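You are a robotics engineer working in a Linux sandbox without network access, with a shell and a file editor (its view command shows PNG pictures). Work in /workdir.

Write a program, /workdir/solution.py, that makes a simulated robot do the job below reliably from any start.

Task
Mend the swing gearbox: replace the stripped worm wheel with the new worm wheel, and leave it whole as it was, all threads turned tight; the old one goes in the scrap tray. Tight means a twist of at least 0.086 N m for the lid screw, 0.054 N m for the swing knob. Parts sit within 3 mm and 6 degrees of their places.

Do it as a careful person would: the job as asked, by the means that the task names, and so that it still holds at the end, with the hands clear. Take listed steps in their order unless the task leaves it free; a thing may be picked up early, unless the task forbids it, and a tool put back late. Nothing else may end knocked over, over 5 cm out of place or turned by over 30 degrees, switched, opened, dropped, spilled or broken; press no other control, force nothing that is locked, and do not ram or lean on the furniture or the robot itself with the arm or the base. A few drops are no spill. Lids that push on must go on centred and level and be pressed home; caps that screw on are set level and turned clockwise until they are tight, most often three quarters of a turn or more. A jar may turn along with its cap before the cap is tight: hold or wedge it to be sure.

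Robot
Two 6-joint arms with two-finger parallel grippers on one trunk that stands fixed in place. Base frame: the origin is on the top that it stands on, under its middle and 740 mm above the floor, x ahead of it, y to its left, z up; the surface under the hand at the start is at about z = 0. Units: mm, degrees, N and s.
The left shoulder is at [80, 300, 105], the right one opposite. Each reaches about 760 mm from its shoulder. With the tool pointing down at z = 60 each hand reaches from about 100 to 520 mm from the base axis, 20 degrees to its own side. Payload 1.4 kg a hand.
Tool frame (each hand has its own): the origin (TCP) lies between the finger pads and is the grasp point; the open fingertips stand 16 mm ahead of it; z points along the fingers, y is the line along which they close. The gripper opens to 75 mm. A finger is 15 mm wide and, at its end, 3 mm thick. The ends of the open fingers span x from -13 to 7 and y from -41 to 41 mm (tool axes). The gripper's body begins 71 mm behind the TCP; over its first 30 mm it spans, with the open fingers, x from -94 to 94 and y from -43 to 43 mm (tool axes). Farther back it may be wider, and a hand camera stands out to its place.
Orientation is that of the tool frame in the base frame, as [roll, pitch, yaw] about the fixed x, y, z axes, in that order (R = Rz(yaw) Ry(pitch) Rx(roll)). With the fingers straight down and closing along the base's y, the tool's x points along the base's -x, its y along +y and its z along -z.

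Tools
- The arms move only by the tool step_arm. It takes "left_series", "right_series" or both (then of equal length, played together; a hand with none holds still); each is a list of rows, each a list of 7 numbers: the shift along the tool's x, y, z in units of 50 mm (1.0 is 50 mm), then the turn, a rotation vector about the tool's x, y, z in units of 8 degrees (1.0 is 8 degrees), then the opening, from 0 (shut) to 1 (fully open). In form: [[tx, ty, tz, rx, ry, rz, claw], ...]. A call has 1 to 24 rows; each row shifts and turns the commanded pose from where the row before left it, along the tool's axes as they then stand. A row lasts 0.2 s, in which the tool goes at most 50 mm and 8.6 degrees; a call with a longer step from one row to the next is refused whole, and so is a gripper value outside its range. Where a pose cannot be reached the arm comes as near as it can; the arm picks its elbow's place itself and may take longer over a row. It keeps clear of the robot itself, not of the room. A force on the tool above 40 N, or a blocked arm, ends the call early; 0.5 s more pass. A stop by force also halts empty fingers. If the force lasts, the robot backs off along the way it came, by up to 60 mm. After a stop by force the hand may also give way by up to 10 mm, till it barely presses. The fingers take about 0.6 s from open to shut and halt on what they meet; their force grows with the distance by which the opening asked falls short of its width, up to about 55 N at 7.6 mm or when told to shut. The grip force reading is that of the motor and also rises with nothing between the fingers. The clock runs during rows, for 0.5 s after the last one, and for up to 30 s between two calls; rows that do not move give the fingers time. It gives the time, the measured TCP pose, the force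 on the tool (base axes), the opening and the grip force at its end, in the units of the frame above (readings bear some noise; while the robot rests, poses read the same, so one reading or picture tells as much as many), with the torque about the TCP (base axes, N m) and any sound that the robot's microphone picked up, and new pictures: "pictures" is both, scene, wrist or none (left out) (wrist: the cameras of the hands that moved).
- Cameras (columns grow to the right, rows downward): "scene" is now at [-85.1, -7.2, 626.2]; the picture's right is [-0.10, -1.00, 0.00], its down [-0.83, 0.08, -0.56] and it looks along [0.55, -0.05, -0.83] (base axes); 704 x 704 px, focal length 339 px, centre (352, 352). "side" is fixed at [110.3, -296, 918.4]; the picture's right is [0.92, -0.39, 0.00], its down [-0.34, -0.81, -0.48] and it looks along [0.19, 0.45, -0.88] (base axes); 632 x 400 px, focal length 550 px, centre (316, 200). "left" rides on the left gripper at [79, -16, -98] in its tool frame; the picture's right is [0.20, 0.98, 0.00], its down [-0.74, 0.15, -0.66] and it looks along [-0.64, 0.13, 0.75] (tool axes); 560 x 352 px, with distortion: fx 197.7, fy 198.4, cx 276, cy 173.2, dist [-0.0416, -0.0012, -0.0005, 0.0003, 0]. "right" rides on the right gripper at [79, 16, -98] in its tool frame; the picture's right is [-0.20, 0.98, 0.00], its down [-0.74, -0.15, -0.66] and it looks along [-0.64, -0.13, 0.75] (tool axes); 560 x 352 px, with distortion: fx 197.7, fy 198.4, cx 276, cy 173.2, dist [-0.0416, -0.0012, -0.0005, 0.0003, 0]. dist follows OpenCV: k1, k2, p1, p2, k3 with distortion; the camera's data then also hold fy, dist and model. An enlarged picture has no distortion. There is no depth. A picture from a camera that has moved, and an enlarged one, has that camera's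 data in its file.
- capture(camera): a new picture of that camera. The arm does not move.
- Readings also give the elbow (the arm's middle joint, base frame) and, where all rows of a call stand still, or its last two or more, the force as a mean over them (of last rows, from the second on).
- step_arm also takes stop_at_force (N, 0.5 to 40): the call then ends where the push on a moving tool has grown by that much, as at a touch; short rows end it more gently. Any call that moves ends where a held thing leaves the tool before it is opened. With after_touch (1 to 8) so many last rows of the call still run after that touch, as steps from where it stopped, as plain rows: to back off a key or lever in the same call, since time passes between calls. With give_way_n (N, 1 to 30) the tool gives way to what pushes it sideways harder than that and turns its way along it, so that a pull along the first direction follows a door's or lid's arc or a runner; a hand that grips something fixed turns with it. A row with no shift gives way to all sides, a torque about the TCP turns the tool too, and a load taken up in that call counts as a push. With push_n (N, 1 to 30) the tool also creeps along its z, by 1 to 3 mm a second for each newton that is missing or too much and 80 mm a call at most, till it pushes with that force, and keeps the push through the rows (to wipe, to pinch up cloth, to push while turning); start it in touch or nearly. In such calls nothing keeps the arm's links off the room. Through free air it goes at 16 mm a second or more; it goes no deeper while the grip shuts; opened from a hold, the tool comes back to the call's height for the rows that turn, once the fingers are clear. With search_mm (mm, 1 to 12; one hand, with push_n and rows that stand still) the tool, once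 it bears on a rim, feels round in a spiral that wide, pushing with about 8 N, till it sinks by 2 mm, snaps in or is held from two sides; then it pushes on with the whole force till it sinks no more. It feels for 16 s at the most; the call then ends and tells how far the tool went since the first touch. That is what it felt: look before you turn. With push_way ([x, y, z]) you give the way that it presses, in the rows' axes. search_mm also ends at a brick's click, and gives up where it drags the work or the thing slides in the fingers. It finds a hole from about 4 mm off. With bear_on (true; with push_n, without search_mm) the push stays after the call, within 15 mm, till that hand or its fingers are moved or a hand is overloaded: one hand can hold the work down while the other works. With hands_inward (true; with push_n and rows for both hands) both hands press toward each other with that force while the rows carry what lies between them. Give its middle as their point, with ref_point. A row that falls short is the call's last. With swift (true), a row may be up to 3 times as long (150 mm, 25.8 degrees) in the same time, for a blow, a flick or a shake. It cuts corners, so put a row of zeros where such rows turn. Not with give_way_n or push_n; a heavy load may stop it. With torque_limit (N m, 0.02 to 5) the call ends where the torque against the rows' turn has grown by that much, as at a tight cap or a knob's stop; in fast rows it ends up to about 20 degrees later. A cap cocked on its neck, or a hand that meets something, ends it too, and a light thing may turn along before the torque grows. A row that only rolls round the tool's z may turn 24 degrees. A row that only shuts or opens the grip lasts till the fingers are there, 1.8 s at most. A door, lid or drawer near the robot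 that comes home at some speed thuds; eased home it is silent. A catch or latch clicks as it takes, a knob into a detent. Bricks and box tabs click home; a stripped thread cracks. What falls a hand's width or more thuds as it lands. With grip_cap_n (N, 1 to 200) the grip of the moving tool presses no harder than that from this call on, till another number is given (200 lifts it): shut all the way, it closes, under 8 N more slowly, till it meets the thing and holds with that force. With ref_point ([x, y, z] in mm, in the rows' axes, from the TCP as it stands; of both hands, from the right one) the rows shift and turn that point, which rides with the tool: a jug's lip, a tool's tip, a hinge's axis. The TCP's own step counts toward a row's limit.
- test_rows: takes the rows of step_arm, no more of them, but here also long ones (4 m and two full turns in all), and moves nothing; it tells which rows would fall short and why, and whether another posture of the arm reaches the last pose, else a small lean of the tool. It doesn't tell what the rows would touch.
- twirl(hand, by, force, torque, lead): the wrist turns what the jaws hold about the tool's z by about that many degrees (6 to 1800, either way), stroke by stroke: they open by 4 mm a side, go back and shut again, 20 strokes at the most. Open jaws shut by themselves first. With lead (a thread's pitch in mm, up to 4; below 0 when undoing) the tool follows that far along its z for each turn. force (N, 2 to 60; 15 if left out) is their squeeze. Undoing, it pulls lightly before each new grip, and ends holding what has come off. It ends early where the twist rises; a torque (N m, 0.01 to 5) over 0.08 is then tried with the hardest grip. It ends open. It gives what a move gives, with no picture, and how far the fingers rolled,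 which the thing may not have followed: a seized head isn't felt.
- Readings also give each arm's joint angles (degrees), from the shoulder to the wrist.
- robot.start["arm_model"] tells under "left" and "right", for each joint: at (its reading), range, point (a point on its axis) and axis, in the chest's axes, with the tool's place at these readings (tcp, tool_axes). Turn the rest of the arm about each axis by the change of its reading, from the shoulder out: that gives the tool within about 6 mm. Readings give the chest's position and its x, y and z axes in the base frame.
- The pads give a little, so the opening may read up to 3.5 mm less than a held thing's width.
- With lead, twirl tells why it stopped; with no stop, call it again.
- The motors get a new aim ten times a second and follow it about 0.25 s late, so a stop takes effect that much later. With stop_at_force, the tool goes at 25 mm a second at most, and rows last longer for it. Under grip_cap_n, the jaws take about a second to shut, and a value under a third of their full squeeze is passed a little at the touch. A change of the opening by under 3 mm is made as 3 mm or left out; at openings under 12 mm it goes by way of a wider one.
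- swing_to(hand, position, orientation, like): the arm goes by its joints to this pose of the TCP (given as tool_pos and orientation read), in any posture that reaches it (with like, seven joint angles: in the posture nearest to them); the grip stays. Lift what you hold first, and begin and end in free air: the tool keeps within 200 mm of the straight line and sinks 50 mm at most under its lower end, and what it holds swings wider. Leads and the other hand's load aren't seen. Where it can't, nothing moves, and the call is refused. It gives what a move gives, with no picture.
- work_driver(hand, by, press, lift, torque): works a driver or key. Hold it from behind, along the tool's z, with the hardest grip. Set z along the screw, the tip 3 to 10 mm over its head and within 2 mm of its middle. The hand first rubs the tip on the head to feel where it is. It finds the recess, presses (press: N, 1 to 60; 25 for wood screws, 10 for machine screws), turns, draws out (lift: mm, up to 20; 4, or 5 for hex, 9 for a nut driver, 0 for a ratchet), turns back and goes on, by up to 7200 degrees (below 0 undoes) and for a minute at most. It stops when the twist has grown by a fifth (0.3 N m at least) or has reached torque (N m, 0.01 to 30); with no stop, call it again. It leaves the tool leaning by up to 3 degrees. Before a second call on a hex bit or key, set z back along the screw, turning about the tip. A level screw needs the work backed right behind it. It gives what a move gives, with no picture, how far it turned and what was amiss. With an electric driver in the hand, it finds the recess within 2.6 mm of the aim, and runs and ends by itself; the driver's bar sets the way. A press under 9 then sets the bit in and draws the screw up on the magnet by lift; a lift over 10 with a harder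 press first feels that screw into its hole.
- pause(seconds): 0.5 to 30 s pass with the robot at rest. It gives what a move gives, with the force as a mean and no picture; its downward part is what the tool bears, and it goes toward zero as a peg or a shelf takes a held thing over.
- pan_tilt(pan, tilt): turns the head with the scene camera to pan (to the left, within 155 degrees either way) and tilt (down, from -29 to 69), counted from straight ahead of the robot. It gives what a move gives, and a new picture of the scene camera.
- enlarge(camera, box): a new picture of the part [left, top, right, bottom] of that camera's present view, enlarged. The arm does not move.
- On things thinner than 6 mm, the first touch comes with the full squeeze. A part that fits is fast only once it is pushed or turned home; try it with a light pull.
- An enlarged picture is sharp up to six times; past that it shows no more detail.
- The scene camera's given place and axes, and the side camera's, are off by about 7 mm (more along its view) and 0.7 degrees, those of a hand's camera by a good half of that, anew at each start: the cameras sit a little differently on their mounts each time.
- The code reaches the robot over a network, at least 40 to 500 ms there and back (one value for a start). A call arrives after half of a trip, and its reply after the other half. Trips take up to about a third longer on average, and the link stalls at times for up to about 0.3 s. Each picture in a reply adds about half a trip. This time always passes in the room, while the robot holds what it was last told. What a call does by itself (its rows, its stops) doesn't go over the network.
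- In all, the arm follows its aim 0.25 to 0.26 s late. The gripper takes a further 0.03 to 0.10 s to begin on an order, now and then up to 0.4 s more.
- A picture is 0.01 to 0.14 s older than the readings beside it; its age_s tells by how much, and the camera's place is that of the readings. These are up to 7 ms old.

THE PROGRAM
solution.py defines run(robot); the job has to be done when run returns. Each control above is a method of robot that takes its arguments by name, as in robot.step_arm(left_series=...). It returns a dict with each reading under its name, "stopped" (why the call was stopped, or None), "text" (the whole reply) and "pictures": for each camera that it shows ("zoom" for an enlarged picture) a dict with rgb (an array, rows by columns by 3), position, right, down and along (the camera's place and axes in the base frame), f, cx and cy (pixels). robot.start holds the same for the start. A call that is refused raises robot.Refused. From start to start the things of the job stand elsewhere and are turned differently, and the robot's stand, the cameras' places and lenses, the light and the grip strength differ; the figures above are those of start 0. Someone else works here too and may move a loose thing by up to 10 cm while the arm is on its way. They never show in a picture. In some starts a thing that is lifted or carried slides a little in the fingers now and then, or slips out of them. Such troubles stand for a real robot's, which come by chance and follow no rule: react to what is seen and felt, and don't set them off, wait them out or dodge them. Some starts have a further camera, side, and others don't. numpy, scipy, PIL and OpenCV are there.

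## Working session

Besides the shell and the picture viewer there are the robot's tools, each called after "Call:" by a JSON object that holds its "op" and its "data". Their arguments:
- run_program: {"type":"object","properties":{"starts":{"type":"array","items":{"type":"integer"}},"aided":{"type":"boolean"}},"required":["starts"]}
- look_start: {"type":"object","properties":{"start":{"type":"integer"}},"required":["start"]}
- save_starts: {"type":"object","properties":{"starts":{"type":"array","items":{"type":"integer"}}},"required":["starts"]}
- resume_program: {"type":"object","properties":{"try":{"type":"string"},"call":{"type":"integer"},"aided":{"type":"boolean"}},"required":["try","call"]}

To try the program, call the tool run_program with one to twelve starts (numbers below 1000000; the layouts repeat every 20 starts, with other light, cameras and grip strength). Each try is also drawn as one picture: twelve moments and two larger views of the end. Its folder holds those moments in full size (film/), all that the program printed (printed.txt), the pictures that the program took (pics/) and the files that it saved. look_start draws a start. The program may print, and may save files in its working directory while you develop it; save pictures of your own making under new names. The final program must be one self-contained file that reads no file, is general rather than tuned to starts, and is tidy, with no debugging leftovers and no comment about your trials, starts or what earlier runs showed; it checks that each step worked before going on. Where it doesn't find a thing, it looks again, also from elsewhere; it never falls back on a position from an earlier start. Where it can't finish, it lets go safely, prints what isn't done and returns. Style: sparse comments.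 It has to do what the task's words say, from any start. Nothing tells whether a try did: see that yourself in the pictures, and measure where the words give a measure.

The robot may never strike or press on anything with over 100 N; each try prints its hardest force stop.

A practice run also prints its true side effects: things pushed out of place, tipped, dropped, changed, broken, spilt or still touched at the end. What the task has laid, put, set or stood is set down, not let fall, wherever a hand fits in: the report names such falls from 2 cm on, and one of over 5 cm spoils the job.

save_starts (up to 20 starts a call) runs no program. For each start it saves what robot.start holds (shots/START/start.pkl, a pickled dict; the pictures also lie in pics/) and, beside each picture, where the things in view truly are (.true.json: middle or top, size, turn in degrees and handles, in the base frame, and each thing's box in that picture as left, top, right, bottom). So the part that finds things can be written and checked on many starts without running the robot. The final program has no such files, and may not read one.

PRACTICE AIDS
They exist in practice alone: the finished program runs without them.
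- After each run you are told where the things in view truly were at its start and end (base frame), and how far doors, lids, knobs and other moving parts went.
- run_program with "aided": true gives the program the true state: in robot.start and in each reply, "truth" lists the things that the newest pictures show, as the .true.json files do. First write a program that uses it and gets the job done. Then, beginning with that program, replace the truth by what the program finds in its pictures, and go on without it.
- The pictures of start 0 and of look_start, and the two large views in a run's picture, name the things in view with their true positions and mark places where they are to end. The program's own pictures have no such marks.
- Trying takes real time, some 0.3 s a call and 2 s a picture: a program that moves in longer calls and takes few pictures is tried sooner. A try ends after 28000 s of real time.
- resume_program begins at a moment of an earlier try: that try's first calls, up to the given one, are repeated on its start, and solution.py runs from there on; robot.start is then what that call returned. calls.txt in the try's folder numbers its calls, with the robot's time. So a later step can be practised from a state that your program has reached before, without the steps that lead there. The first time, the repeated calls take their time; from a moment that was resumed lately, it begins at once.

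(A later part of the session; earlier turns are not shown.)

```bash
cd /workdir && cat vis.py models.py survey.py
```

```text
import cv2
import numpy as np
from scipy.optimize import lsq_linear
from scipy.spatial import ConvexHull
from scipy.spatial.transform import Rotation


def vec(*a):
    return np.array(a, float)


def unit(v):
    return v / np.maximum(np.linalg.norm(v, axis=-1, keepdims=True), 1e-9)


def rot(v):
    return Rotation.from_rotvec(v).as_matrix()


def rotvec(R):
    return Rotation.from_matrix(R).as_rotvec()


def frame(p=(0, 0, 0), R=None):
    T = np.eye(4)
    T[:3, 3] = p
    if R is not None:
        T[:3, :3] = R
    return T


def inv(T):
    return frame(-T[:3, :3].T @ T[:3, 3], T[:3, :3].T)


def apply(T, X):
    return np.asarray(X, float) @ T[:3, :3].T + T[:3, 3]


def twist(x):
    return frame(x[:3], rot(x[3:]))


class View:
    """A picture with its lens model and colour gradients."""

    def __init__(self, pic):
        self.rgb = np.asarray(pic["rgb"])
        self.h, self.w = self.rgb.shape[:2]
        self.f = vec(pic["f"], pic.get("fy", pic["f"]))
        self.c = vec(pic["cx"], pic["cy"])
        self.k = pic.get("dist")
        R = np.column_stack([pic["right"], pic["down"], pic["along"]])
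        self.told = frame(pic["position"], Rotation.from_matrix(R).as_matrix())
        self.pose, self.covers = self.told, []
        self.image = self.rgb.astype(np.float32)
        self.level = cv2.GaussianBlur(self.image, (0, 0), 2.5) + 12
        self.slopes = {}

    def gradient(self, blur):
        if blur not in self.slopes:
            g = cv2.GaussianBlur(self.image, (0, 0), blur)
            self.slopes[blur] = [cv2.Sobel(g, cv2.CV_32F, *d) * (blur + 0.5) / 3.2 for d in ((1, 0), (0, 1))]
        return self.slopes[blur]

    def pixels(self, C):
        """Pixels of points given in the camera's frame."""
        a = C[..., :2] / np.maximum(C[..., 2:], 1.0)
        if self.k is not None:
            k1, k2, p1, p2 = self.k[:4]
            x, y = a[..., 0], a[..., 1]
            r = np.minimum(x * x + y * y, 4.0)
            s = 1 + k1 * r + k2 * r * r
            a = np.stack([x * s + 2 * p1 * x * y + p2 * (r + 2 * x * x),
                          y * s + p1 * (r + 2 * y * y) + 2 * p2 * x * y], -1)
        return a * self.f + self.c

    def project(self, X):
        return self.pixels(apply(inv(self.pose), X))

    def on_plane(self, u, z):
        a = (np.asarray(u, float) - self.c) / self.f
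        b = a.copy()
        for _ in range(6):
            ray = np.concatenate([b, np.ones_like(b[..., :1])], -1)
            b = b + a - (self.pixels(ray * 100) - self.c) / self.f
        d = np.concatenate([b, np.ones_like(b[..., :1])], -1) @ self.pose[:3, :3].T
        o = self.pose[:3, 3]
        return o + d * ((z - o[2]) / d[..., 2:])

    def inside(self, u, margin=3):
        return ((u > margin) & (u < vec(self.w, self.h) - margin)).all(-1)

    def sample(self, image, u):
        m = (np.asarray(u) - 0.5).astype(np.float32)
        out = cv2.remap(image, m.reshape(-1, m.shape[-2], 2), None, cv2.INTER_LINEAR, borderMode=cv2.BORDER_CONSTANT)
        return out.reshape(m.shape[:-1] + (-1,))


def zoom_box(view, X):
    """The part of a picture that holds the points X, in the picture's own proportions."""
    u, full = view.project(X), vec(view.w, view.h)
    half = full / 2 * np.clip(((u.max(0) - u.min(0)) / full).max(), 1 / 6, 1)
    middle = np.clip((u.max(0) + u.min(0)) / 2, half, full - half)
    return [float(v) for v in (*(middle - half), *(middle + half))]


def cube(p, half):
    return np.asarray(p) + np.array([(a, b, c) for a in (-1, 1) for b in (-1, 1) for c in (-1, 1)]) * half


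class Shape:
    """Sample points on a thing's edges, and the convex solids that may hide them."""

    def __init__(self, step=2.0):
        self.step = step
        self.rows = np.zeros((0, 16))
        self.tubes = []
        self.solids = []

    def add(self, X, T, inner, tint, weight, facing):
        X = np.atleast_2d(X)
        n = len(X)
        tint = np.zeros(3) if tint is None else unit(vec(*tint))
        cols = [X, unit(np.broadcast_to(T, X.shape)), np.broadcast_to(inner, X.shape), np.tile(tint, (n, 1)),
                np.full((n, 1), weight), np.broadcast_to(facing, X.shape)]
        self.rows = np.vstack([self.rows, np.hstack(cols)])

    def line(self, a, b, inner=(0, 0, 0), tint=None, weight=1.0, step=None, facing=(0, 0, 0)):
        a, b = vec(*a), vec(*b)
        length = np.linalg.norm(b - a)
        n = max(2, int(length / (step or self.step)))
        t = np.linspace(min(1.2 / length, 0.25), max(1 - 1.2 / length, 0.75), n)[:, None]
        self.add(a + t * (b - a), b - a, vec(*inner), tint, weight, facing)

    def rectangle(self, x, y, z, side=0, **how):
        """side: 1 keeps the edges whose wall faces the camera, -1 those whose wall is turned away."""
        c = [(x[0], y[0], z), (x[1], y[0], z), (x[1], y[1], z), (x[0], y[1], z)]
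        for i in range(4):
            out = vec(*((0, -1, 0), (1, 0, 0), (0, 1, 0), (-1, 0, 0))[i])
            self.line(c[i], c[(i + 1) % 4], (np.mean(x), np.mean(y), z), facing=side * out, **how)

    def circle(self, centre, r, tint=None, weight=1.0, side=0):
        a = np.linspace(0, 2 * np.pi, max(16, int(8 * r / self.step)), endpoint=False)
        d = np.column_stack([np.cos(a), np.sin(a), 0 * a])
        self.add(vec(*centre) + r * d, np.cross([0, 0, 1], d), vec(*centre), tint, weight, side * d)

    def tube(self, xy, r, z, tint=None, weight=1.0, solid=True):
        self.tubes.append((vec(*xy), r, z, tint, weight))
        if solid:
            a = np.linspace(0, 2 * np.pi, 16, endpoint=False)
            self.solid([(xy[0] + (r - 0.2) * np.cos(t), xy[1] + (r - 0.2) * np.sin(t), h)
                        for t in a for h in (z[0] + 0.2, z[1] - 0.2)])

    def solid(self, corners):
        self.solids.append(np.unique(ConvexHull(np.array(corners, float)).equations.round(5), axis=0))

    def block(self, x, y, z, e=0.3):
        self.solid([(a, b, c) for a in (x[0] + e, x[1] - e) for b in (y[0] + e, y[1] - e) for c in (z[0] + e, z[1] - e)])

    def edges(self, eye):
        """The samples together with the round parts' outlines as seen from eye."""
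        extra = Shape(self.step / 2)
        for xy, r, z, tint, weight in self.tubes:
            d = eye[:2] - xy
            far = np.linalg.norm(d)
            if far > 1.5 * r and weight > 0:
                for s in (1, -1):
                    p = xy + r * (r * d + s * np.sqrt(far ** 2 - r ** 2) * vec(-d[1], d[0])) / far ** 2
                    extra.line((*p, z[0]), (*p, z[1]), (*xy, np.mean(z)), tint, weight)
        return np.vstack([self.rows, extra.rows])

    def among(self, things):
        """This shape, hidden in part by other shapes that stand at given poses."""
        s = Shape(self.step)
        s.rows, s.tubes = self.rows, self.tubes
        s.solids = self.solids + [planes @ inv(T) for shape, T in things for planes in shape.solids]
        return s

    def distance(self, X):
        """Roughly how far each point lies outside the solids."""
        return np.min([(X @ planes[:, :3].T + planes[:, 3]).max(-1) for planes in self.solids], 0)

    def hides(self, eye, X):
        hidden = np.zeros(len(X), bool)
        for planes in self.solids:
            a = planes[:, :3] @ eye + planes[:, 3]
            d = (X - eye) @ planes[:, :3].T
            t = -a / np.where(np.abs(d) < 1e-9, 1e-9, d)
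            enter = np.where(d < 0, t, 0).max(1)
            leave = np.where(d >= 0, t, 1).min(1)
            hidden |= np.maximum(enter, 0) < np.minimum(leave, 1)
        return hidden


def visible_edges(view, shape, T):
    """Edge samples of a shape at T that the view shows, their pixels and their outward normals."""
    A = inv(view.pose) @ T
    eye = inv(A)[:3, 3]
    rows = shape.edges(eye)
    C = apply(A, rows[:, :3])
    rows = rows[(C[:, 2] > 30) & view.inside(view.pixels(C)) & (((eye - rows[:, :3]) * rows[:, 13:]).sum(1) >= 0)]
    rows = rows[~shape.among([(s, inv(T) @ S) for s, S in view.covers]).hides(eye, rows[:, :3])]
    u = view.pixels(apply(A, rows[:, :3]))
    t = unit(view.pixels(apply(A, rows[:, :3] + 0.2 * rows[:, 3:6])) - u)
    n = np.column_stack([-t[:, 1], t[:, 0]])
    n *= np.where(((u - view.pixels(apply(A, rows[:, 6:9]))) * n).sum(1) < 0, -1, 1)[:, None]
    return rows, u, n


def edge_response(view, u, n, tint, blur, local=False):
    """Strength of the expected edge at pixels u (samples x places x 2)."""
    level = np.maximum(view.sample(view.level, u), 12)
    if not local:
        level = level.mean(1, keepdims=True)
    gx, gy = (view.sample(g, u) / level for g in view.gradient(blur))
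    nx, ny = n[:, 0, None, None], n[:, 1, None, None]
    across, along = gx * nx + gy * ny, gy * nx - gx * ny
    signed = np.abs(tint).sum(1)[:, None] > 0
    a = np.where(signed, -(across * tint[:, None]).sum(2), np.linalg.norm(across, axis=2))
    b = np.where(signed, np.abs((along * tint[:, None]).sum(2)), np.linalg.norm(along, axis=2))
    return a, b


def fit(view, shape, start, spread, reach=6.0, rounds=3, floor=0.035):
    """Refine a shape's pose against the edges in a view.

    spread gives the prior's deviations in the shape's own axes (mm, degrees).
    Returns the pose, the share of samples that lie on an edge, and the pose's covariance."""
    sd = np.r_[spread[:3], np.radians(spread[3:])]
    x, h = np.zeros(6), vec(0.01, 0.01, 0.01, 1e-4, 1e-4, 1e-4)
    for k in range(rounds):
        r = max(2.5, reach / 2 ** k)
        steps = np.arange(-r, r + 0.01, 0.5)
        rows, u, n = visible_edges(view, shape, start @ twist(x))
        if len(rows) < 12:
            return start, 0.0, np.diag(sd ** 2)
        a, b = edge_response(view, u[:, None] + steps[:, None] * n[:, None], n, rows[:, 9:12], 1.0 if r < 8 else 1.5)
        mid, lo, hi = a[:, 1:-1], a[:, :-2], a[:, 2:]
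        power = np.where((mid >= lo) & (mid > hi) & (mid > floor) & (mid > 1.5 * b[:, 1:-1]), mid, 0)
        place = steps[1:-1] + 0.25 * (lo - hi) / np.minimum(lo - 2 * mid + hi, -1e-6)
        best = np.argsort(-power, 1)[:, :3]
        strength = np.minimum(np.take_along_axis(power, best, 1) / (5 * floor), 1)
        place, weight = np.clip(np.take_along_axis(place, best, 1), -r, r), rows[:, 12]
        moved = [((view.project(apply(start @ twist(x + h * e), rows[:, :3])) - u) * n).sum(1) for e in np.eye(6)]
        J, dx = np.column_stack(moved) / h, np.zeros(6)
        for s in np.geomspace(r / 2, max(0.6, r / 5), 8):
            miss = place - (J @ dx)[:, None]
            p = strength * np.exp(-0.5 * (miss / s) ** 2)
            w = weight[:, None] * p / (p.sum(1, keepdims=True) + 0.3) / (4 * s * s)
            H = J.T @ (J * w.sum(1)[:, None]) + np.diag(1 / sd ** 2)
            dx += np.linalg.solve(H, J.T @ (w * miss).sum(1) - (x + dx) / sd ** 2)
        x += dx
    near = (np.abs(place - (J @ dx)[:, None]) < 1.0) & (strength > 0)
    return start @ twist(x), float(weight @ near.any(1) / weight.sum()), np.linalg.inv(H)


def edge_scores(view, shape, T, moves, blur):
    """How well a shape's edges show after each of many small moves (4 x 4, applied after T)."""
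    rows, _, n = visible_edges(view, shape, T)
    if len(rows) < 12:
        return np.zeros(len(moves))
    pick = np.linspace(0, len(rows) - 1, min(len(rows), 200)).astype(int)
    rows, n, X = rows[pick], n[pick], apply(T, rows[pick, :3])
    u = view.project(np.einsum("kij,nj->nki", moves[:, :3, :3], X) + moves[:, :3, 3])
    a, b = edge_response(view, u, n, rows[:, 9:12], blur, True)
    return rows[:, 12] @ np.clip(a - b, 0, 0.2) / rows[:, 12].sum()


def grid(reach, step):
    g = np.arange(-reach, reach + 0.01, step)
    return np.stack(np.meshgrid(g, g), -1).reshape(-1, 2)


def sweep(view, shape, T, reach, rolls=(0,), blur=2.0):
    """Coarse search for a shape over small turns of the camera, up to reach pixels."""
    shifts = grid(reach, blur)
    turns = np.tile(np.eye(4), (len(shifts), 1, 1))
    turns[:, :3, :3] = rot(np.column_stack([-shifts[:, 1], shifts[:, 0], 0 * shifts[:, 0]]) / view.f[0])
    turns = view.pose @ turns @ inv(view.pose)
    found = []
    for roll in rolls:
        S = frame(T[:3, 3], rot(np.radians(roll) * unit(T[:3, 3] - view.pose[:3, 3])) @ T[:3, :3])
        score = edge_scores(view, shape, S, turns, blur) * (1 - 0.15 * (shifts ** 2).sum(1) / reach ** 2)
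        found.append((score.max(), turns[score.argmax()] @ S))
    return max(found, key=lambda f: f[0])[1]


def slide(view, shape, poses, reach, step):
    """Coarse search for a shape over level shifts of the given poses, up to reach mm."""
    shifts = grid(reach, step)
    moves = np.tile(np.eye(4), (len(shifts), 1, 1))
    moves[:, :2, 3] = shifts
    found = []
    for T in poses:
        blur = round(float(np.clip(0.7 * step * view.f[0] / np.linalg.norm(T[:3, 3] - view.pose[:3, 3]), 1, 4)))
        score = edge_scores(view, shape, T, moves, blur)
        found.append((score.max(), moves[score.argmax()] @ T))
    return [T for _, T in sorted(found, key=lambda f: -f[0])]
from vis import *

BRIGHT, DARK, WOOD, CREAM = (1, 1, 1), (-1, -1, -1), (1, 0, -1), (0.2, 0.5, 1)
SLATE, RED = (-1, -0.5, 0.3), (0.5, -1, 0)
UP = vec(0, 0, 1)
BOARD_TOP, WHEEL_SEAT, LID_SEAT, SCREW_SEAT, KNOB_SEAT, SPINDLE_TOP = 12.0, 27.0, 32.6, 53.0, 56.0, 67.5
SPINDLE, POST, HOLDER = vec(-3, 24), vec(0, -38), vec(-25, -130)


def landmarks():
    s = Shape(2.5)
    s.rectangle((-75, 165), (-250, 250), 11.3, tint=WOOD, step=8, side=-1)
    s.rectangle((-75, 165), (-250, 250), 3.7, tint=WOOD, step=8, side=1, weight=0.3)
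    s.rectangle((-66, -47.9), (-55.1, 55.1), 12.1, tint=CREAM)
    s.block((-38.5, 38.5), (-62.5, 62.5), (12, 23))
    s.block((-28, 28), (-52, 52), (12, 36))
    return s


def bench():
    s = landmarks()
    x, y = (-38.55, 38.55), (-62.55, 62.55)
    s.rectangle(x, y, 23, side=-1, tint=DARK, weight=0.2)
    s.rectangle(x, y, 23, side=1, tint=BRIGHT, weight=0.3)
    s.rectangle(x, y, 12, side=1, tint=DARK, weight=0.3)
    x, y = HOLDER[0] + vec(-11, 11), HOLDER[1] + vec(-11, 11)
    s.rectangle(x, y, 25.7, side=-1, tint=DARK, weight=0.2)
    s.rectangle(x, y, 25.7, side=1, tint=BRIGHT, weight=0.3)
    s.circle((*HOLDER, 25.7), 2.85, tint=DARK)
    s.block(x, y, (12, 25.7))
    return s


def housing():
    """The open housing, in the board's frame."""
    s = Shape(2.0)
    s.rectangle((-27.95, 27.95), (-51.95, 51.95), 32.75)
    s.rectangle((-22.6, 22.6), (-46.6, 46.6), 37.6, weight=0.5)
    s.rectangle((-25.2, 25.2), (-49.1, 49.1), 37.6, side=1, weight=0.3)
    s.block((-28, 28), (-52, 52), (12, 32.5))
    s.step = 1.0
    s.circle((*POST, 50.3), 5.6)
    s.tube(POST, 5.6, (33, 50.3), weight=0.5)
    s.tube(SPINDLE, 2.75, (33, SPINDLE_TOP), weight=0)
    return s


def spindle():
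    s = Shape(0.4)
    s.circle((*SPINDLE, 55.7), 3.5)
    s.circle((*SPINDLE, SPINDLE_TOP), 1.7, weight=0.5)
    s.tube(SPINDLE, 2.73, (57.5, SPINDLE_TOP - 1))
    return s


def lid():
    """The lid with the screw riding in it; its x runs from the screw to the spindle's hole."""
    s = Shape(2.0)
    x, y = (-52, 52), (-28.05, 28.05)
    s.rectangle(x, y, 20.15, side=-1, tint=SLATE)
    s.rectangle(x, y, 20.15, side=1, tint=BRIGHT, weight=0.5)
    s.rectangle(x, y, 0, side=1, tint=DARK, weight=0.5)
    s.block(x, y, (0, 20.15))
    s.circle((SPINDLE[1], -SPINDLE[0], 20.15), 5.2, weight=0.5)
    s.tube((POST[1], 0), 8.5, (20.2, 39), weight=0)
    return s


def screw():
    """The thumb screw's head."""
    s = Shape(0.6)
    s.circle((0, 0, 15.5), 8.15)
    s.circle((0, 0, 0.3), 8.15, side=1, weight=0.5)
    s.tube((0, 0), 8.4, (0.5, 15), weight=0.5)
    return s


def knob():
    s = Shape(0.6)
    s.circle((0, 0, 26), 10.73, tint=SLATE)
    s.tube((0, 0), 11.2, (12.4, 25.5), weight=0.3)
    s.circle((0, 0, 12.4), 11.25, side=1, weight=0.2)
    s.circle((0, 0, 0), 7.3, side=1, tint=DARK)
    s.tube((0, 0), 7.3, (0, 12.4), tint=DARK)
    return s


def wheel():
    s = Shape(0.6)
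    s.circle((0, 0, 20.8), 3.92, tint=DARK, weight=2)
    s.circle((0, 0, 20.8), 8.5, side=1, weight=0.3)
    s.circle((0, 0, 20.3), 9.0, side=-1)
    s.circle((0, 0, 7.8), 9.0, side=1)
    s.tube((0, 0), 9.0, (7.8, 20.3))
    s.tube((0, 0), 14.5, (0, 7.7), weight=0)
    return s


def tray():
    s = Shape(3.0)
    for k in (1, -1):
        s.line((-42, 37.5 * k, 20.5), (42, 37.5 * k, 20.5), tint=RED)
        s.line((50 * k, -30, 20.5), (50 * k, 30, 20.5), tint=RED)
    s.block((-49, 49), (-36.5, 36.5), (0, 20))
    return s


def finger_outline(width):
    s = Shape(1.6)
    for side in (1, -1):
        def at(x, y, z):
            return x, side * (width / 2 + y), z
        front, back, heel = at(4.9, -0.2, 14.45), at(-7.8, -0.25, 13.55), at(-41.5, 1.35, -25)
        tip, knee, root = at(5.0, 2.7, 15.4), at(5.3, 7.6, -12.45), at(5.7, 16.7, -35)
        tint = (-1, -0.8, -0.4)
        s.line(back, heel, at(0, 8, -10), tint, weight=0.5)
        s.line(front, back, at(0, 8, 0), tint, step=2.5)
        s.line(front, tip, at(0, 2, -10), tint, weight=3)
        s.line(tip, knee, at(0, -5, 0), tint)
        s.line(knee, root, at(0, -5, -20), tint)
    return s


def finger_sections(width, side):
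    """Corners of a finger at its tip, its knee and its root."""
    sections = [(16.5, 6.5, -9, 4), (-12.5, 7, -33, 9), (-66, 9, -85, 30)]
    return np.array([[(x, side * (width / 2 + y), z) for x in (front, back) for y in (-1.2, thick)]
                     for z, front, back, thick in sections])


def gripper(width):
    s = Shape()
    for side in (1, -1):
        tip, knee, root = finger_sections(width, side)
        s.solid([*tip, *knee])
        s.solid([*knee, *root])
    s.block((-95, 5), (-62, 62), (-110, -66))
    return s


def finger_points(width):
    rings = [ring for side in (1, -1) for tip, knee, root in [finger_sections(width, side)]
             for ring in (*np.linspace(tip, knee, 4), *np.linspace(knee, root, 5))]
    return np.vstack([np.linspace(ring[:2], ring[2:], 4).reshape(-1, 3) for ring in rings])
from arm import *


def shades(rgb):
    """Masks of the colours that the job's things have."""
    r, g, b = np.moveaxis(rgb + 1.0, -1, 0)
    wood = (b < 0.8 * r) & (g > 0.62 * r) & (g < 0.93 * r) & (r > 60)
    red = (g < 0.58 * r) & (b < 0.6 * r) & (b > 0.78 * g) & (r > 60)
    light = np.median(r[wood]) if wood.any() else 180.0
    return {"wood": wood, "red": red,
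            "white": (np.minimum(r, b) > 0.92 * light) & (b > 0.85 * r),
            "slate": (b > 0.9 * r) & (g < 1.12 * r) & (g > 0.3 * light) & (g < 0.72 * light),
            "black": (b > 0.8 * r) & (np.maximum(r, g) < 0.33 * light)}


def top_view(view, z, x, y, step):
    """The picture laid out on a level plane, and the places of its cells."""
    X = np.stack(np.meshgrid(np.arange(*x, step), np.arange(*y, step), [z], indexing="ij"), -1)[:, :, 0]
    return X, view.sample(view.image, view.project(X))


def outline(X, mask):
    """Middle, size and yaw of the largest patch, with its longer side as y."""
    n, labels, stats, _ = cv2.connectedComponentsWithStats(mask.astype(np.uint8))
    if n < 2:
        return None
    middle, size, yaw = cv2.minAreaRect(X[labels == 1 + stats[1:, 4].argmax()][:, :2].astype(np.float32))
    return vec(*middle), sorted(size), wrap(2 * (yaw + 90 * (size[0] > size[1]))) / 2


def board_in(view):
    """Rough pose of the board in a picture from the head."""
    X, rgb = top_view(view, BOARD_TOP, (50, 620), (-550, 550), 2.5)
    patch = outline(X, cv2.morphologyEx(shades(rgb)["wood"].astype(np.uint8), cv2.MORPH_OPEN, np.ones((3, 3))))
    if patch is None or not 200 < patch[1][0] < 290:
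        return None
    T = frame((*patch[0], 0), spin(patch[2])) @ frame((-45, 0, 0))
    T = slide(view, landmarks(), [T], max(12, (520 - patch[1][1]) / 2), 3)[0]
    return fit(view, landmarks(), T, (8, 8, 8, 0.7, 0.7, 2))[0]


def patches(view, colour, z, radius, hidden):
    """Middles of the patches of a colour and about that radius, best first."""
    step = 2.0
    X, rgb = top_view(view, z, (-190, 240), (-380, 380), step)
    mask = (shades(rgb)[colour] & (hidden.distance(X) > 0)).astype(np.float32)
    r = np.hypot(*np.ogrid[-50:51, -50:51]) * step
    disc, ring = r < radius, (r > 1.25 * radius) & (r < 1.25 * radius + 8)
    score = cv2.filter2D(mask, -1, disc / disc.sum() - 0.8 * ring / ring.sum())
    found = []
    while len(found) < 4 and score.max() > 0.2:
        p = X.reshape(-1, 3)[score.argmax()]
        near = np.linalg.norm(X - p, axis=2) < 2 * radius
        found.append((p, outline(X, near & (mask > 0))))
        score[near] = 0
    return found


class Head:
    """The scene camera, placed in the board's frame by what it sees of the board."""

    def __init__(self, robot):
        self.robot, self.board, self.wide = robot, None, None

    def find_board(self, picture):
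        wide = View(picture)
        T = board_in(wide)
        if T is None:
            return False
        wide.pose = inv(T) @ wide.told
        self.wide = wide
        view = self.zoom(cube((45, 0, 12), (130, 260, 0)))
        S, share, _ = fit(view, bench(), np.eye(4), (3, 3, 3, 0.5, 0.5, 0.5))
        log('board', share)
        if share < 0.55:
            return False
        wide.pose = inv(S) @ wide.pose
        R = spin(np.degrees(rotvec(wide.told[:3, :3] @ wide.pose[:3, :3].T)[2]))
        self.board = frame((wide.told[:3, 3] - R @ wide.pose[:3, 3]) * [1, 1, 0], R)
        return True

    def zoom(self, X):
        view = View(self.robot.enlarge(camera="scene", box=zoom_box(self.wide, X))["pictures"]["zoom"])
        view.pose = self.wide.pose @ inv(self.wide.told) @ view.told
        return view
```

```bash
cd /workdir && cat dev.py devlog.py solution.py bundle.py mont.py; ls runs | tail -20; ls runs/042_start10
```

```text
from models import *
import json
from devlog import *
np.set_printoptions(precision=2, suppress=True, linewidth=200)
def canvas(view, scale=2):
    return cv2.resize(np.clip(255*(view.rgb[..., ::-1]/255.)**0.7,0,255).astype(np.uint8), None, fx=scale, fy=scale, interpolation=cv2.INTER_CUBIC)
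def draw(view, shape, T, scale=2, im=None, col=(0,255,0)):
    if im is None: im = canvas(view, scale)
    rows, u, n = visible_edges(view, shape, T)
    for p in u:
        cv2.circle(im, (int((p[0]*scale-0.5)*8), int((p[1]*scale-0.5)*8)), 5, col, -1, cv2.LINE_AA, 3)
    return im
def load(f):
    c = json.load(open(f[:-4] + '.json')); c['rgb'] = cv2.imread(f)[..., ::-1]
    return c
def show(r,h,tag=''):
    print(tag,'t',r['time'],r[h+'_tool_pos'],r[h+'_orientation'],'F',r[h+'_contact_force'],'T',r[h+'_ft_torque'],'w',r[h+'_width'],r[h+'_finger_force'],'q',r[h+'_joint angles'],r['stopped'] or '')
def extra(r):
    keys=('left_','right_','chest','time','head','pictures')
    return ' | '.join(l for l in r['text'].split('\n') if not l.startswith(keys))
def pr(T):
    return f"{T[:3,3]} lean {np.degrees(T[:2,2]*np.sign(T[2,2]))} yaw {np.degrees(np.arctan2(-T[0,1],T[1,1])):.1f}"
import pickle, os
class Counted:
    """dev wrapper: counts calls for checkpoints"""
    def __init__(self, robot, n=0):
        self._r=robot; self.n=n; self.start=robot.start; self.Refused=robot.Refused; self.truth={t['name']:t for t in robot.start.get('truth') or []}; self.seen={}; self.last=0; self.cell=None; L.robot=self
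    def __getattr__(self, k):
        if k.startswith('_'): raise AttributeError(k)
        f=getattr(self._r,k)
        def g(**a):
            self.n+=1
            r=f(**a)
            if isinstance(r,dict):
                if r.get('truth') and r.get('pictures'):
                    self.truth.update({t['name']:t for t in r['truth']}); self.last=self.n; self.seen.update({t['name']:self.n for t in r['truth']})
                e=' '.join(l for l in extra(r).split(' | ') if 'joints allow' not in l and not l.startswith(('truth','stopped')) and l.strip())
                if k!='enlarge' and k!='capture' and (e or r.get('stopped')): log('   >>',k,r.get('stopped') or '',e[:200])
            return r
        return g
    def __getstate__(self): return {'n':self.n,'start':self.start,'truth':self.truth,'seen':{},'last':0,'cell':None}
    def __setstate__(self,d): self.__dict__.update(d)
def ckpt(robot,name,obj):
    pickle.dump((robot,obj),open(f'ck_{name}.pkl','wb')); log(f'[ckpt {name} call {robot.n}]')
def restore(real,path):
    robot,obj=pickle.load(open('/workdir/runs/'+path,'rb')); robot._r=real; robot.Refused=real.Refused; L.robot=robot; robot.cell=obj; robot.seen={}; robot.last=0
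    return robot,obj

def truth(c,*names):
    """true places, relative to the true board"""
    h=c.hand; T={t['name']:t for t in c.robot.capture(camera='scene')['truth']}
    T.update({t['name']:t for t in c.robot.capture(camera=h.side)['truth']} if h else {})
    G=np.array(T['gearbox board']['centre'])-[45,0,13]
    log('TRUTH',*[f"{n[-9:]} {np.array(t['centre'])-G} y{t['yaw']:.0f} t{t['tilt']};" for n,t in T.items() if 'centre' in t and any(k in n for k in names)])
def ft(h):
    r=h.reply; s=h.side
    return f"w {h.width} F {r[s+'_contact_force']} T {r[s+'_ft_torque']}"
def rejoin(real,path,n):
    """restore a checkpoint, then take up the readings of a later call"""
    robot,c=restore(real,path); robot.n=n; h=c.hand
    h.command=None; h.note(real.start); h.command=h.read
    return robot,c
def shot(c,X,name,shape=None,T=None):
    v=c.hand.close_up(X); keep(v,shape or Shape(),np.eye(4) if T is None else T,name); return v
import numpy as np
np.set_printoptions(precision=2, suppress=True, linewidth=200)
class L:
    robot=None; file=None
def log(*a):
    if L.file is None: L.file=open('log.txt','a',buffering=1)
    n=getattr(L.robot,'n','')
    print(n,*[(f'{x:.2f}' if isinstance(x,float) else x) for x in a],file=L.file)

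def pr(T):
    return f"{T[:3,3]} lean {np.degrees(T[:2,2]*np.sign(T[2,2]))} yaw {np.degrees(np.arctan2(-T[0,1],T[1,1])):.1f}"
def keep(view,shape,T,name):
    import dev, cv2, os, pickle
    os.makedirs('fit',exist_ok=True); n=getattr(L.robot,'n',0); name=name.replace(' ','_')
    cv2.imwrite(f'fit/{n:04d}_{name}.jpg',dev.draw(view,shape,T,1))
    import copy
    v=copy.copy(view); v.slopes={}; v.image=v.level=None; v.rgb=cv2.imencode('.png',view.rgb)[1]
    pickle.dump((v,T),open(f'fit/{n:04d}_{name}.pkl','wb'))
def revive(f):
    import cv2, pickle
    v,T=pickle.load(open(f,'rb')); v.rgb=cv2.imdecode(v.rgb,1); v.image=v.rgb.astype(np.float32); v.level=cv2.GaussianBlur(v.image,(0,0),2.5)+12
    return v,T
MID={'swing knob':13,'lid screw':1.9,'lid':10.2,'stripped worm wheel':10.4,'new worm wheel':10.4,'scrap tray':11}
def err(part,T=None,fresh=False):
    """true minus estimated place (aided runs only)"""
    r=L.robot
    if not getattr(r,'truth',None): return ''
    if fresh: r.capture(camera=r.cell.hand.side)
    G=np.array(r.truth['gearbox board']['centre'])-[45,0,13]
    if part=='housing':
        t=r.truth['gearbox housing']; return f"| housing {np.array(t['centre'])-G-[0,7,40]} t{t['tilt']}"
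    n='gearbox lid' if part.name=='lid' else part.name
    t=r.truth.get(n)
    if t is None or r.seen.get(n)!=r.last: return '| unseen'
    return f"| err {(np.array(t['centre'])-G-T[:3,3]-T[:3,2]*MID[part.name]).round(1)} y{t['yaw']:.0f} t{t['tilt']}"
def mark(name,c):
    import dev
    r=L.robot; log('==',name,'t',c.hand.reply['time'] if c.hand else 0)
    dev.ckpt(r,f'{r.n:04d}_{name}',c)
import sys
sys.path.insert(0,'/workdir')
import cv2; cv2.setNumThreads(1)
from job import *
from dev import *
def run(real):
    robot=Counted(real); c=Cell(robot); robot.cell=c
    try:
        c.begin(); c.mend(); print('done')
    except Trouble as t:
        print('FAILED',t); log('FAILED',t)
from models import *
import scipy.sparse as sp
def bundle(items, build, g0, gsd, npose, psd, p0=None, reaches=(8,5,3,2.5,2.5), floor=0.035, verbose=True, gstep=0.02):
    """items: (view, A, pose index, key, others); shape in camera = A @ twist(pose) ; build(g,key)->Shape"""
    g=np.array(g0,float); P=np.zeros((npose,6)) if p0 is None else p0.copy(); ng=len(g)
    psd=np.r_[psd[:3],np.radians(psd[3:])]
    h=vec(0.01,0.01,0.01,1e-4,1e-4,1e-4)
    for r in reaches:
        cache={}
        def get(k,key):
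            if (k,key) not in cache: cache[k,key]=build(g+(gstep*np.eye(ng)[k] if k>=0 else 0),key)
            return cache[k,key]
        Js=[];PL=[];ST=[];W=[];NM=[]
        for view,A,pi,key,others in items:
            S=get(-1,key); Tf=(lambda x:A(twist(x))) if callable(A) else (lambda x:A@twist(x)); T=Tf(P[pi])
            rows,u,n=visible_edges(view,S,T,others)
            if len(rows)<3: continue
            eye=inv(T)[:3,3]; allr=S.edges(eye)
            idx=np.array([np.abs(allr[:,:3]-x).sum(1).argmin() for x in rows[:,:3]])
            steps=np.arange(-r,r+0.01,0.5)
            a,b=edge_response(view,u[:,None]+steps[:,None]*n[:,None],n,rows[:,9:12],1.0)
            mid,lo,hi=a[:,1:-1],a[:,:-2],a[:,2:]
            power=np.where((mid>=lo)&(mid>hi)&(mid>floor)&(mid>1.5*b[:,1:-1]),mid,0)
            place=steps[1:-1]+0.25*(lo-hi)/np.minimum(lo-2*mid+hi,-1e-6)
            best=np.argsort(-power,1)[:,:3]
            ST.append(np.minimum(np.take_along_axis(power,best,1)/(5*floor),1));PL.append(np.clip(np.take_along_axis(place,best,1),-r,r));W.append(rows[:,12])
            NM+=[S.names[int(k)] if k>=0 else 'tube' for k in rows[:,13]]
            Jm=np.zeros((len(rows),ng+6*npose))
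            for k in range(ng):
                X=get(k,key).edges(eye)
                if len(X)!=len(allr): continue
                Jm[:,k]=((view.pixels(apply(T,X[idx,:3]))-u)*n).sum(1)/gstep
            for k in range(6):
                Jm[:,ng+6*pi+k]=((view.pixels(apply(Tf(P[pi]+h*np.eye(6)[k]),rows[:,:3]))-u)*n).sum(1)/h[k]
            Js.append(sp.csr_matrix(Jm))
        Jm=sp.vstack(Js).tocsr();PL=np.vstack(PL);ST=np.vstack(ST);W=np.concatenate(W);NM=np.array(NM)
        sd=np.r_[gsd,np.tile(psd,npose)];x0=np.r_[g-g0,P.ravel()];dx=np.zeros(len(sd))
        for s in np.geomspace(r/2,max(0.6,r/5),8):
            miss=PL-(Jm@dx)[:,None]
            p=ST*np.exp(-0.5*(miss/s)**2);w=W[:,None]*p/(p.sum(1,keepdims=True)+0.3)/(4*s*s)
            H=(Jm.T@sp.diags(w.sum(1))@Jm).toarray()+np.diag(1/sd**2)
            dx+=np.linalg.solve(H,Jm.T@(w*miss).sum(1)-(x0+dx)/sd**2)
        g+=dx[:ng];P+=dx[ng:].reshape(-1,6)
        miss=PL-(Jm@dx)[:,None];miss=np.where(ST>0,miss,99);m=np.take_along_axis(miss,np.abs(miss).argmin(1)[:,None],1)[:,0]
        if verbose: print('reach',r,'share',(np.abs(m)<1).mean().round(3),'rms',np.sqrt((m[np.abs(m)<1]**2).mean()).round(3))
    if verbose:
        print('; '.join(f"{n} {(NM==n).sum()} {(np.abs(m[NM==n])<1).mean():.2f} {np.median(m[(NM==n)&(np.abs(m)<2)]) if ((NM==n)&(np.abs(m)<2)).any() else 9:.2f}" for n in dict.fromkeys(NM)))
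    return g,P,np.sqrt(np.diag(np.linalg.inv(H)))[:ng]
import sys, cv2, numpy as np
def mont(files,out,cols=2,scale=1.0,label=True):
    ims=[cv2.imread(f) if isinstance(f,str) else f for f in files]
    ims=[cv2.resize(i,None,fx=scale,fy=scale,interpolation=cv2.INTER_AREA if scale<1 else cv2.INTER_CUBIC) for i in ims]
    H=max(i.shape[0] for i in ims);W=max(i.shape[1] for i in ims)
    rows=(len(ims)+cols-1)//cols
    g=np.zeros((rows*H,cols*W,3),np.uint8)
    for k,i in enumerate(ims):
        y,x=k//cols*H,k%cols*W
        g[y:y+i.shape[0],x:x+i.shape[1]]=i
        if label and isinstance(files[k],str): cv2.putText(g,files[k].split('/')[-1][:-4],(x+3,y+14),0,0.45,(0,255,255),1)
    cv2.imwrite(out,g)
if __name__=='__main__':
    mont(sys.argv[4:],sys.argv[1],int(sys.argv[2]),float(sys.argv[3]))
034_start7
035_start7
036_start7
037_start7
038_start7
039_start7
040_start7
041_start7
042_start0
042_start1
042_start10
042_start11
042_start13
042_start14
042_start2
042_start3
042_start4
042_start6
042_start8
042_start9
calls.txt
ck_0005_knob_off.pkl
ck_0160_lid_off.pkl
ck_0283_old_out.pkl
ck_0340_new_in.pkl
ck_0381_lid_on.pkl
ck_0422_screw_tight.pkl
ck_0521_knob_on.pkl
ck_0526_trouble.pkl
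ck_0528_trouble.pkl
ck_0534_trouble.pkl
film
film.png
fit
log.txt
pics
printed.txt
solution.py
```

View /workdir/runs/042_start10/film.png

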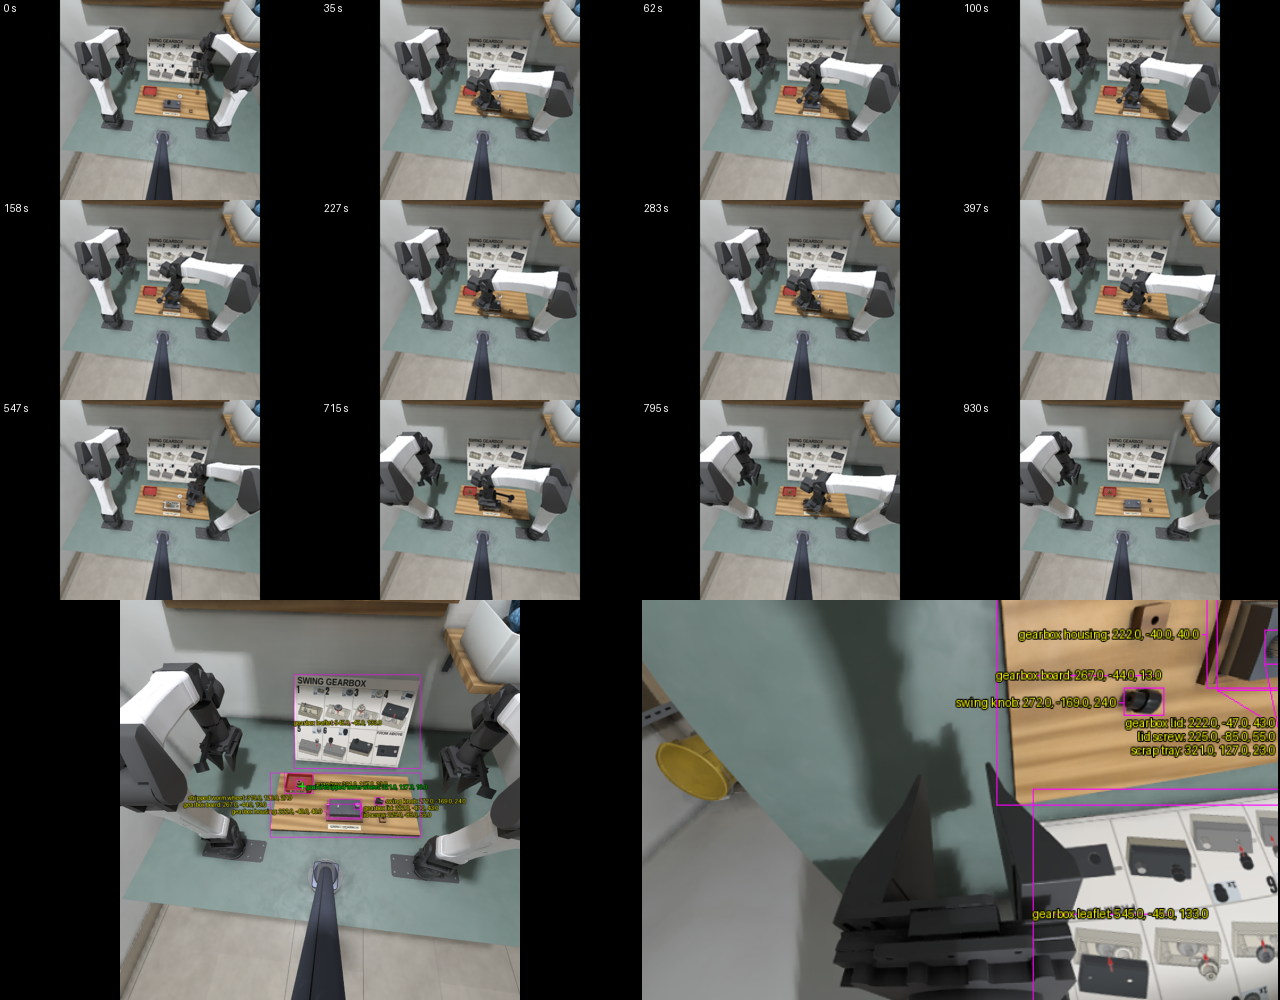

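```bash
cd /workdir/runs/042_start10 && cat printed.txt | tail -5; grep -n "leant\|stops so far" log.txt | head -3 | cut -c1-260; echo; grep -v ">>" log.txt | sed -n '/== old_out/,/== lid_on/p' | cut -c1-200
```

```text
FAILED gave up
120:343    >> step_arm  the right forearm leant on something, up to 7 N
205:528    >> step_arm stopped in row 8 (right hand): the arm was blocked; the commanded pose is now the measured one the right forearm leant on something, up to 13 N stops so far: 1
209:529    >> step_arm  the right forearm leant on something, up to 5 N stops so far: 1

283 == old_out t 555.80
283 [ckpt 0283_old_out call 283]
292 calib [(array([-3.94, -1.67,  4.74]), 0.85), (array([-4.1 , -1.49,  4.96]), 0.92)]
293 ready left True [-21.17 163.2  138.35] lean [-2.26 -2.88] yaw -53.0 0.94
297   fix 0.80 [ 1.05  0.94 -2.12] [-1.8  25.01 88.03] lean [-0.74 -0.06] yaw -63.8
298   boxpose 0.87 [-0.72  0.14 -0.1 ] lean [-0.01 -0.02] yaw 0.1 
301   fix 0.88 [-0.51 -0.29  0.36] [-2.63 23.9  56.48] lean [-0.33  0.16] yaw -64.4
301   take [-1.12  0.24 -2.48] [0.16 0.33 0.13]
305   fix 0.89 [0.63 0.29 0.23] [-3.34 24.27 54.87] lean [-0.05  0.19] yaw -64.3
305   take [-0.41 -0.13 -0.87] [ 0.19  0.05 -0.04]
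306   clasp stripped worm wheel 17.00 23.50 [-3.84 24.07 55.25] lean [-0.09  0.27] yaw -64.3
311   fix 0.89 [ 0.34  0.1  -0.94] [-3.69 24.41 63.67] lean [ 0.02 -0.09] yaw -64.3
312   rests 8.43 0.92 0.55 | housing [0. 0. 0.] t0
317   fix 0.85 [-0.21  0.35 -0.23] [ -3.59  24.44 104.74] lean [ 0.26 -0.21] yaw -64.2
318   rests 49.49 0.85 0.21 | housing [0. 0. 0.] t0
322   fix 0.94 [ 0.35 -3.35  2.29] [104.34 167.41  97.08] lean [ 0.21 -0.07] yaw -33.1
323   find scrap tray [104.11 169.66  12.36] lean [-0.13 -0.31] yaw 89.8 0.84 | err [ 0.9  0.4 -0.4] y-90 t0
328   fix 0.94 [0.59 1.01 0.3 ] [102.93 169.74  70.95] lean [-0.07 -0.02] yaw -33.1
329   grasp stripped worm wheel [0.77 0.77 0.69] [ 0.49 -0.3   0.77] [ 0.61  1.66 -0.  ] [ 0.65 -0.3  29.01] | err [ 0.4  0.2 -0.3] y-59 t0
332   fix 0.93 [-0.05 -0.84 -0.02] [103.1  169.02  49.79] lean [-1.75  0.37] yaw -33.3
334   put [102.71 168.77  15.85] lean [ 0.26 -0.1 ] yaw -33.3
339   fix 0.96 [-0.67 -0.2  -0.36] [102.18 169.66  71.65] lean [-1.71  0.38] yaw -33.4
340   find stripped worm wheel [102.91 169.19  16.09] lean [-0.11  0.06] yaw -33.3 0.94 | err [ 0.1 -0.2  0.5] y-59 t0
340 == new_in t 624.50
340 [ckpt 0340_new_in call 340]
346   fix 0.93 [-0.2  -0.24 -0.96] [ 84.07 -54.83  70.79] lean [ 0.08 -0.13] yaw 39.5
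347   find new worm wheel [ 83.97 -55.23  12.27] lean [0.15 0.21] yaw 0.0 0.84 | err [0.  0.2 0.3] y-173 t0
350   fix 0.92 [ 0.45 -0.02  0.42] [ 84.   -54.64  41.56] lean [-0.49 -0.14] yaw 39.9
351   find new worm wheel [ 83.84 -55.    12.2 ] lean [0.12 0.21] yaw 0.0 0.77 | err [ 0.1 -0.   0.4] y-173 t0
351   take [-0.28 -0.06 -2.37] [-0.14  0.49  0.21]
355   fix 0.92 [ 0.1  -0.1   0.03] [ 84.02 -55.06  39.35] lean [-0.08  0.13] yaw 40.1
355   take [-0.3   0.37 -0.15] [0.13 0.08 0.03]
356   clasp new worm wheel 17.00 23.80 [ 84.48 -55.61  39.52] lean [-0.13  0.24] yaw 40.0
361   fix 0.91 [-0.44 -0.56 -0.31] [ -8.29  25.99 114.12] lean [-0.14 -0.32] yaw 61.6
362   boxpose 0.84 [-0.28  0.38  0.11] lean [-0.05  0.11] yaw -0.2 
363   grasp new worm wheel [0.62 0.61 0.41] [-0.59  0.24 -0.36] [-0.27  0.19  0.  ] [-0.52 -0.03 26.95] | err [-0.1 -0.6  0.4] y-152 t0
366   fix 0.90 [0.59 0.39 0.36] [-2.54 23.44 98.69] lean [-0.39 -0.02] yaw 60.9
366   align [-1.13  0.43 -0.24] [ 0.17 -0.02  0.07]
370   fix 0.91 [-1.84  0.64 -0.12] [-3.99 23.32 97.06] lean [-0.45 -0.27] yaw 61.1
370   align [0.33 0.55 1.39] [-0.08  0.04 -0.1 ]
372   thread on [-3.71 25.3  59.99] lean [-0.16 -0.35] yaw 61.4 | err [-0.3 -1.2 10.6] y-152 t1
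374   home [-4.03 25.39 26.11] lean [-0.07 -0.39] yaw 61.5 | err [ 0.  -1.3 44.5] y-152 t1
379   fix 0.90 [ 2.   -0.68 -0.47] [-3.27 23.73 89.29] lean [-0.41 -0.15] yaw 61.2
380   boxpose 0.87 [-0.2   0.15  0.  ] lean [-0.05  0.13] yaw -0.3 
381   find new worm wheel [-2.85 24.02 26.67] lean [-0.05 -0.01] yaw -0.3 0.64 | err [ 0.9 -0.  -0.1] y-152 t0
381   seated [ 0.23 -0.14 -0.33] 0.64
381 == lid_on t 675.40
```

```bash
cd /workdir/runs/042_start10 && grep -v ">>" log.txt | grep -v "undo\|clasp lid screw\|clasp swing\|tighten" | sed -n '1,/== old_out/p;/== lid_on/,$p' | cut -c1-170 | grep -v "  fix\|  take"; grep ">>" log.txt | cut -c1-140 | head; ls film
```

```text
1 board 0.94
3 spot scrap tray [103.46 167.89  12.08] lean [ 0.09 -0.21] yaw 90.2 0.82 | err [ 1.5  2.2 -0.1] y-90 t0
5 spot new worm wheel [ 83.92 -54.94  12.06] lean [ 0.03 -0.04] yaw -0.0 0.85 | err [ 0.1 -0.1  0.5] y-173 t0
5 == knob_off t 0
5 [ckpt 0005_knob_off call 5]
12 calib [(array([-1.25, -0.2 ,  0.47]), 0.91), (array([-1.49, -0.27,  0.73]), 0.8)]
13 ready right True [ -20.86 -143.    139.18] lean [-1.45  1.4 ] yaw 36.8 0.96
18   boxpose 0.94 [-0.01 -0.09 32.3 ] lean [ 0.19 -0.14] yaw 90.2 | err [-0.   0.1  0.5] y-90 t0
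138   rests 7.87 0.69 0.39 | housing [0. 0. 0.] t0
144   rests 19.25 0.71 0.32 | housing [0. 0. 0.] t0
144 free spot [  50. -120.   12.] lean [0. 0.] yaw 33.9 6.50 31.15 257.11
149   grasp swing knob [0.86 0.87 0.86] [ 0.08 -0.43  1.43] [ 0.06 -0.11 -0.  ] [-1.31 -0.43 30.83] | err [-0.7 -0.2  0.9] y153 t0
154   put [  49.93 -121.65   11.26] lean [ 0.01 -0.09] yaw 33.4
160   find swing knob [  49.36 -121.85   11.98] lean [-0.01  0.09] yaw 33.4 0.70 | err [-0.4 -0.2  0. ] y151 t0
160 == lid_off t 315.30
160 [ckpt 0160_lid_off call 160]
166   boxpose 0.80 [-0.35 -0.64 32.37] lean [0.19 0.05] yaw 90.0 | err [0.3 0.6 0.4] y-90 t0
256   boxpose 0.51 [-0.21 -0.22 32.77] lean [0.02 0.11] yaw 90.3 | err [-0.8  0.2  0. ] y-90 t0
260   clasp lid 55.40 29.40 [-0.27 -7.13 54.57] lean [ 0.17 -0.15] yaw 90.0
266   rests 44.91 0.88 0.00 | housing [0. 0. 0.] t0
266 free spot [  60. -140.   12.] lean [0. 0.] yaw -16.1 29.67 7.94 255.22
272   grasp lid [0.71 0.64 0.3 ] [ 0.01  0.16 -0.55] [ 0.    0.03 -0.16] [-6.78 -0.27 21.44] | err [ 0.2  0.1 -0.3] y164 t1
277   put [  60.15 -138.01   15.53] lean [ 0.36 -0.95] yaw -16.1
283   find lid [  60.11 -138.49   12.56] lean [0.14 0.07] yaw -16.5 0.68 | err [-0.1  0.5  3.2] y164 t6
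283 == old_out t 555.80
381 == lid_on t 675.40
381 [ckpt 0381_lid_on call 381]
387   find lid [  60.07 -138.44   12.77] lean [0.2  0.06] yaw -16.5 0.67 | err [-0.1  0.4  3. ] y164 t6
391   find lid [  60.07 -138.41   12.7 ] lean [ 0.25 -0.02] yaw -16.5 0.65 | err [-0.1  0.4  3.1] y164 t6
392   clasp lid 56.80 28.30 [  54.37 -136.19   34.42] lean [-0.16  0.31] yaw -16.2
398   boxpose 0.78 [ 0.07 -0.12  0.01] lean [ 0.03 -0.01] yaw -0.3 
399   grasp lid [0.56 0.5  0.45] [-1.19 -1.34  0.09] [ 0.05 -0.37  0.02] [-7.19 -1.37 21.84] | err [-0.9 -1.6  2.7] y-90 t6
402   align [-1.28 -0.43  0.31] [-0.31 -0.25  0.07]
406   align [-0.18  0.49  0.23] [-0.16 -0.19  0.1 ]
407   grasp lid [0.58 0.51 0.42] [ 0.29  0.05 -0.03] [ 0.02 -0.13 -0.12] [-6.9  -1.32 21.82] | err [-1.2 -0.1  3. ] y-90 t6
408   find lid screw [  3.59 -37.37  74.78] lean [ 0.3  -0.27] yaw 89.7 0.38 | err [-2.6 -2.6  3.3] y-91 t6
411   align [ 0.26 -1.   -0.51] [-0.13  0.23 -0.14]
415   align [ 0.2  -0.04  0.75] [-0.09 -0.08 -0.02]
418   find lid screw [  3.29 -36.49  56.19] lean [ 0.09 -0.13] yaw 89.7 0.36 | err [-2.3 -2.5  2.9] y-92 t6
418   lid [ 0.25 -0.44 35.89] lean [ 0.08 -0.09] yaw 89.7 (array([-36.42,  -3.56,  20.17]), 0.38333333333333336) (array([-36.  ,  -3.18,  20.37]), 0.3601108033240997) | e
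420   home [ 4.43 -0.46 31.08] lean [-0.17 -0.18] yaw 90.7 | err [-5.4 -0.5  7.7] y-90 t6
422 == screw_tight t 725.20
422 [ckpt 0422_screw_tight call 422]
428   boxpose 0.53 [-0.37 -0.09 32.81] lean [-0.08 -0.19] yaw 90.1 | err [ 0.4 -2.9 -0. ] y-87 t0
520   boxpose 0.72 [ 0.11  0.31 32.82] lean [-0.05 -0.02] yaw 90.7 | err [-0.1 -3.3 -0. ] y-86 t0
521   find lid screw [  0.9  -37.54  53.19] lean [-0.05  0.06] yaw 0.7 0.44 | err [ 2.1 -3.5 -0.1] y-111 t0
521   tight [0.29 0.13 0.19] 0.44
521 == knob_on t 915.10
521 [ckpt 0521_knob_on call 521]
526   find swing knob [  41.05 -120.95   11.97] lean [-0.1   0.04] yaw 33.4 0.17 | err [ 9.  -4.1 -1. ] y164 t90
526 TROUBLE knob_on the swing knob isn't where it was
526 == trouble t 922.30
526 [ckpt 0526_trouble call 526]
528 TROUBLE knob_on the right arm was stopped (stopped in row 8 (right hand): the arm was blocked; the commanded pose is now the measured one)
528 == trouble t 927.00
528 [ckpt 0528_trouble call 528]
531 spot swing knob [ -85.49 -276.02   12.02] lean [0.07 0.02] yaw 0.0 0.20 | err [135.5 151.   -1. ] y164 t90
532 spot swing knob [-133.3  -230.75   12.04] lean [ 0.09 -0.1 ] yaw -0.0 0.22 | err [183.3 105.8  -1. ] y164 t90
533 spot swing knob [ 168.89 -355.37   12.  ] lean [-0.   -0.06] yaw 0.0 0.17 | err [-118.9  230.4   -1. ] y164 t90
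534 spot swing knob [ 118.35 -373.17   11.98] lean [0.17 0.26] yaw 0.0 0.14 | err [-68.4 248.1  -1. ] y164 t90
534 TROUBLE knob_on the swing knob isn't in sight
534 == trouble t 927.90
534 [ckpt 0534_trouble call 534]
534 FAILED gave up
343    >> step_arm  the right forearm leant on something, up to 7 N
505    >> step_arm stopped in row 3 (right hand): the torque grew by the amount asked; the commanded pose is now the measured one 
513    >> step_arm stopped in row 3 (right hand): the torque grew by the amount asked; the commanded pose is now the measured one 
528    >> step_arm stopped in row 8 (right hand): the arm was blocked; the commanded pose is now the measured one the right forearm leant on
529    >> step_arm  the right forearm leant on something, up to 5 N stops so far: 1
00_0s.png
01_35s.png
02_62s.png
03_100s.png
04_158s.png
05_227s.png
06_283s.png
07_397s.png
08_547s.png
09_715s.png
10_795s.png
11_930s.png
```

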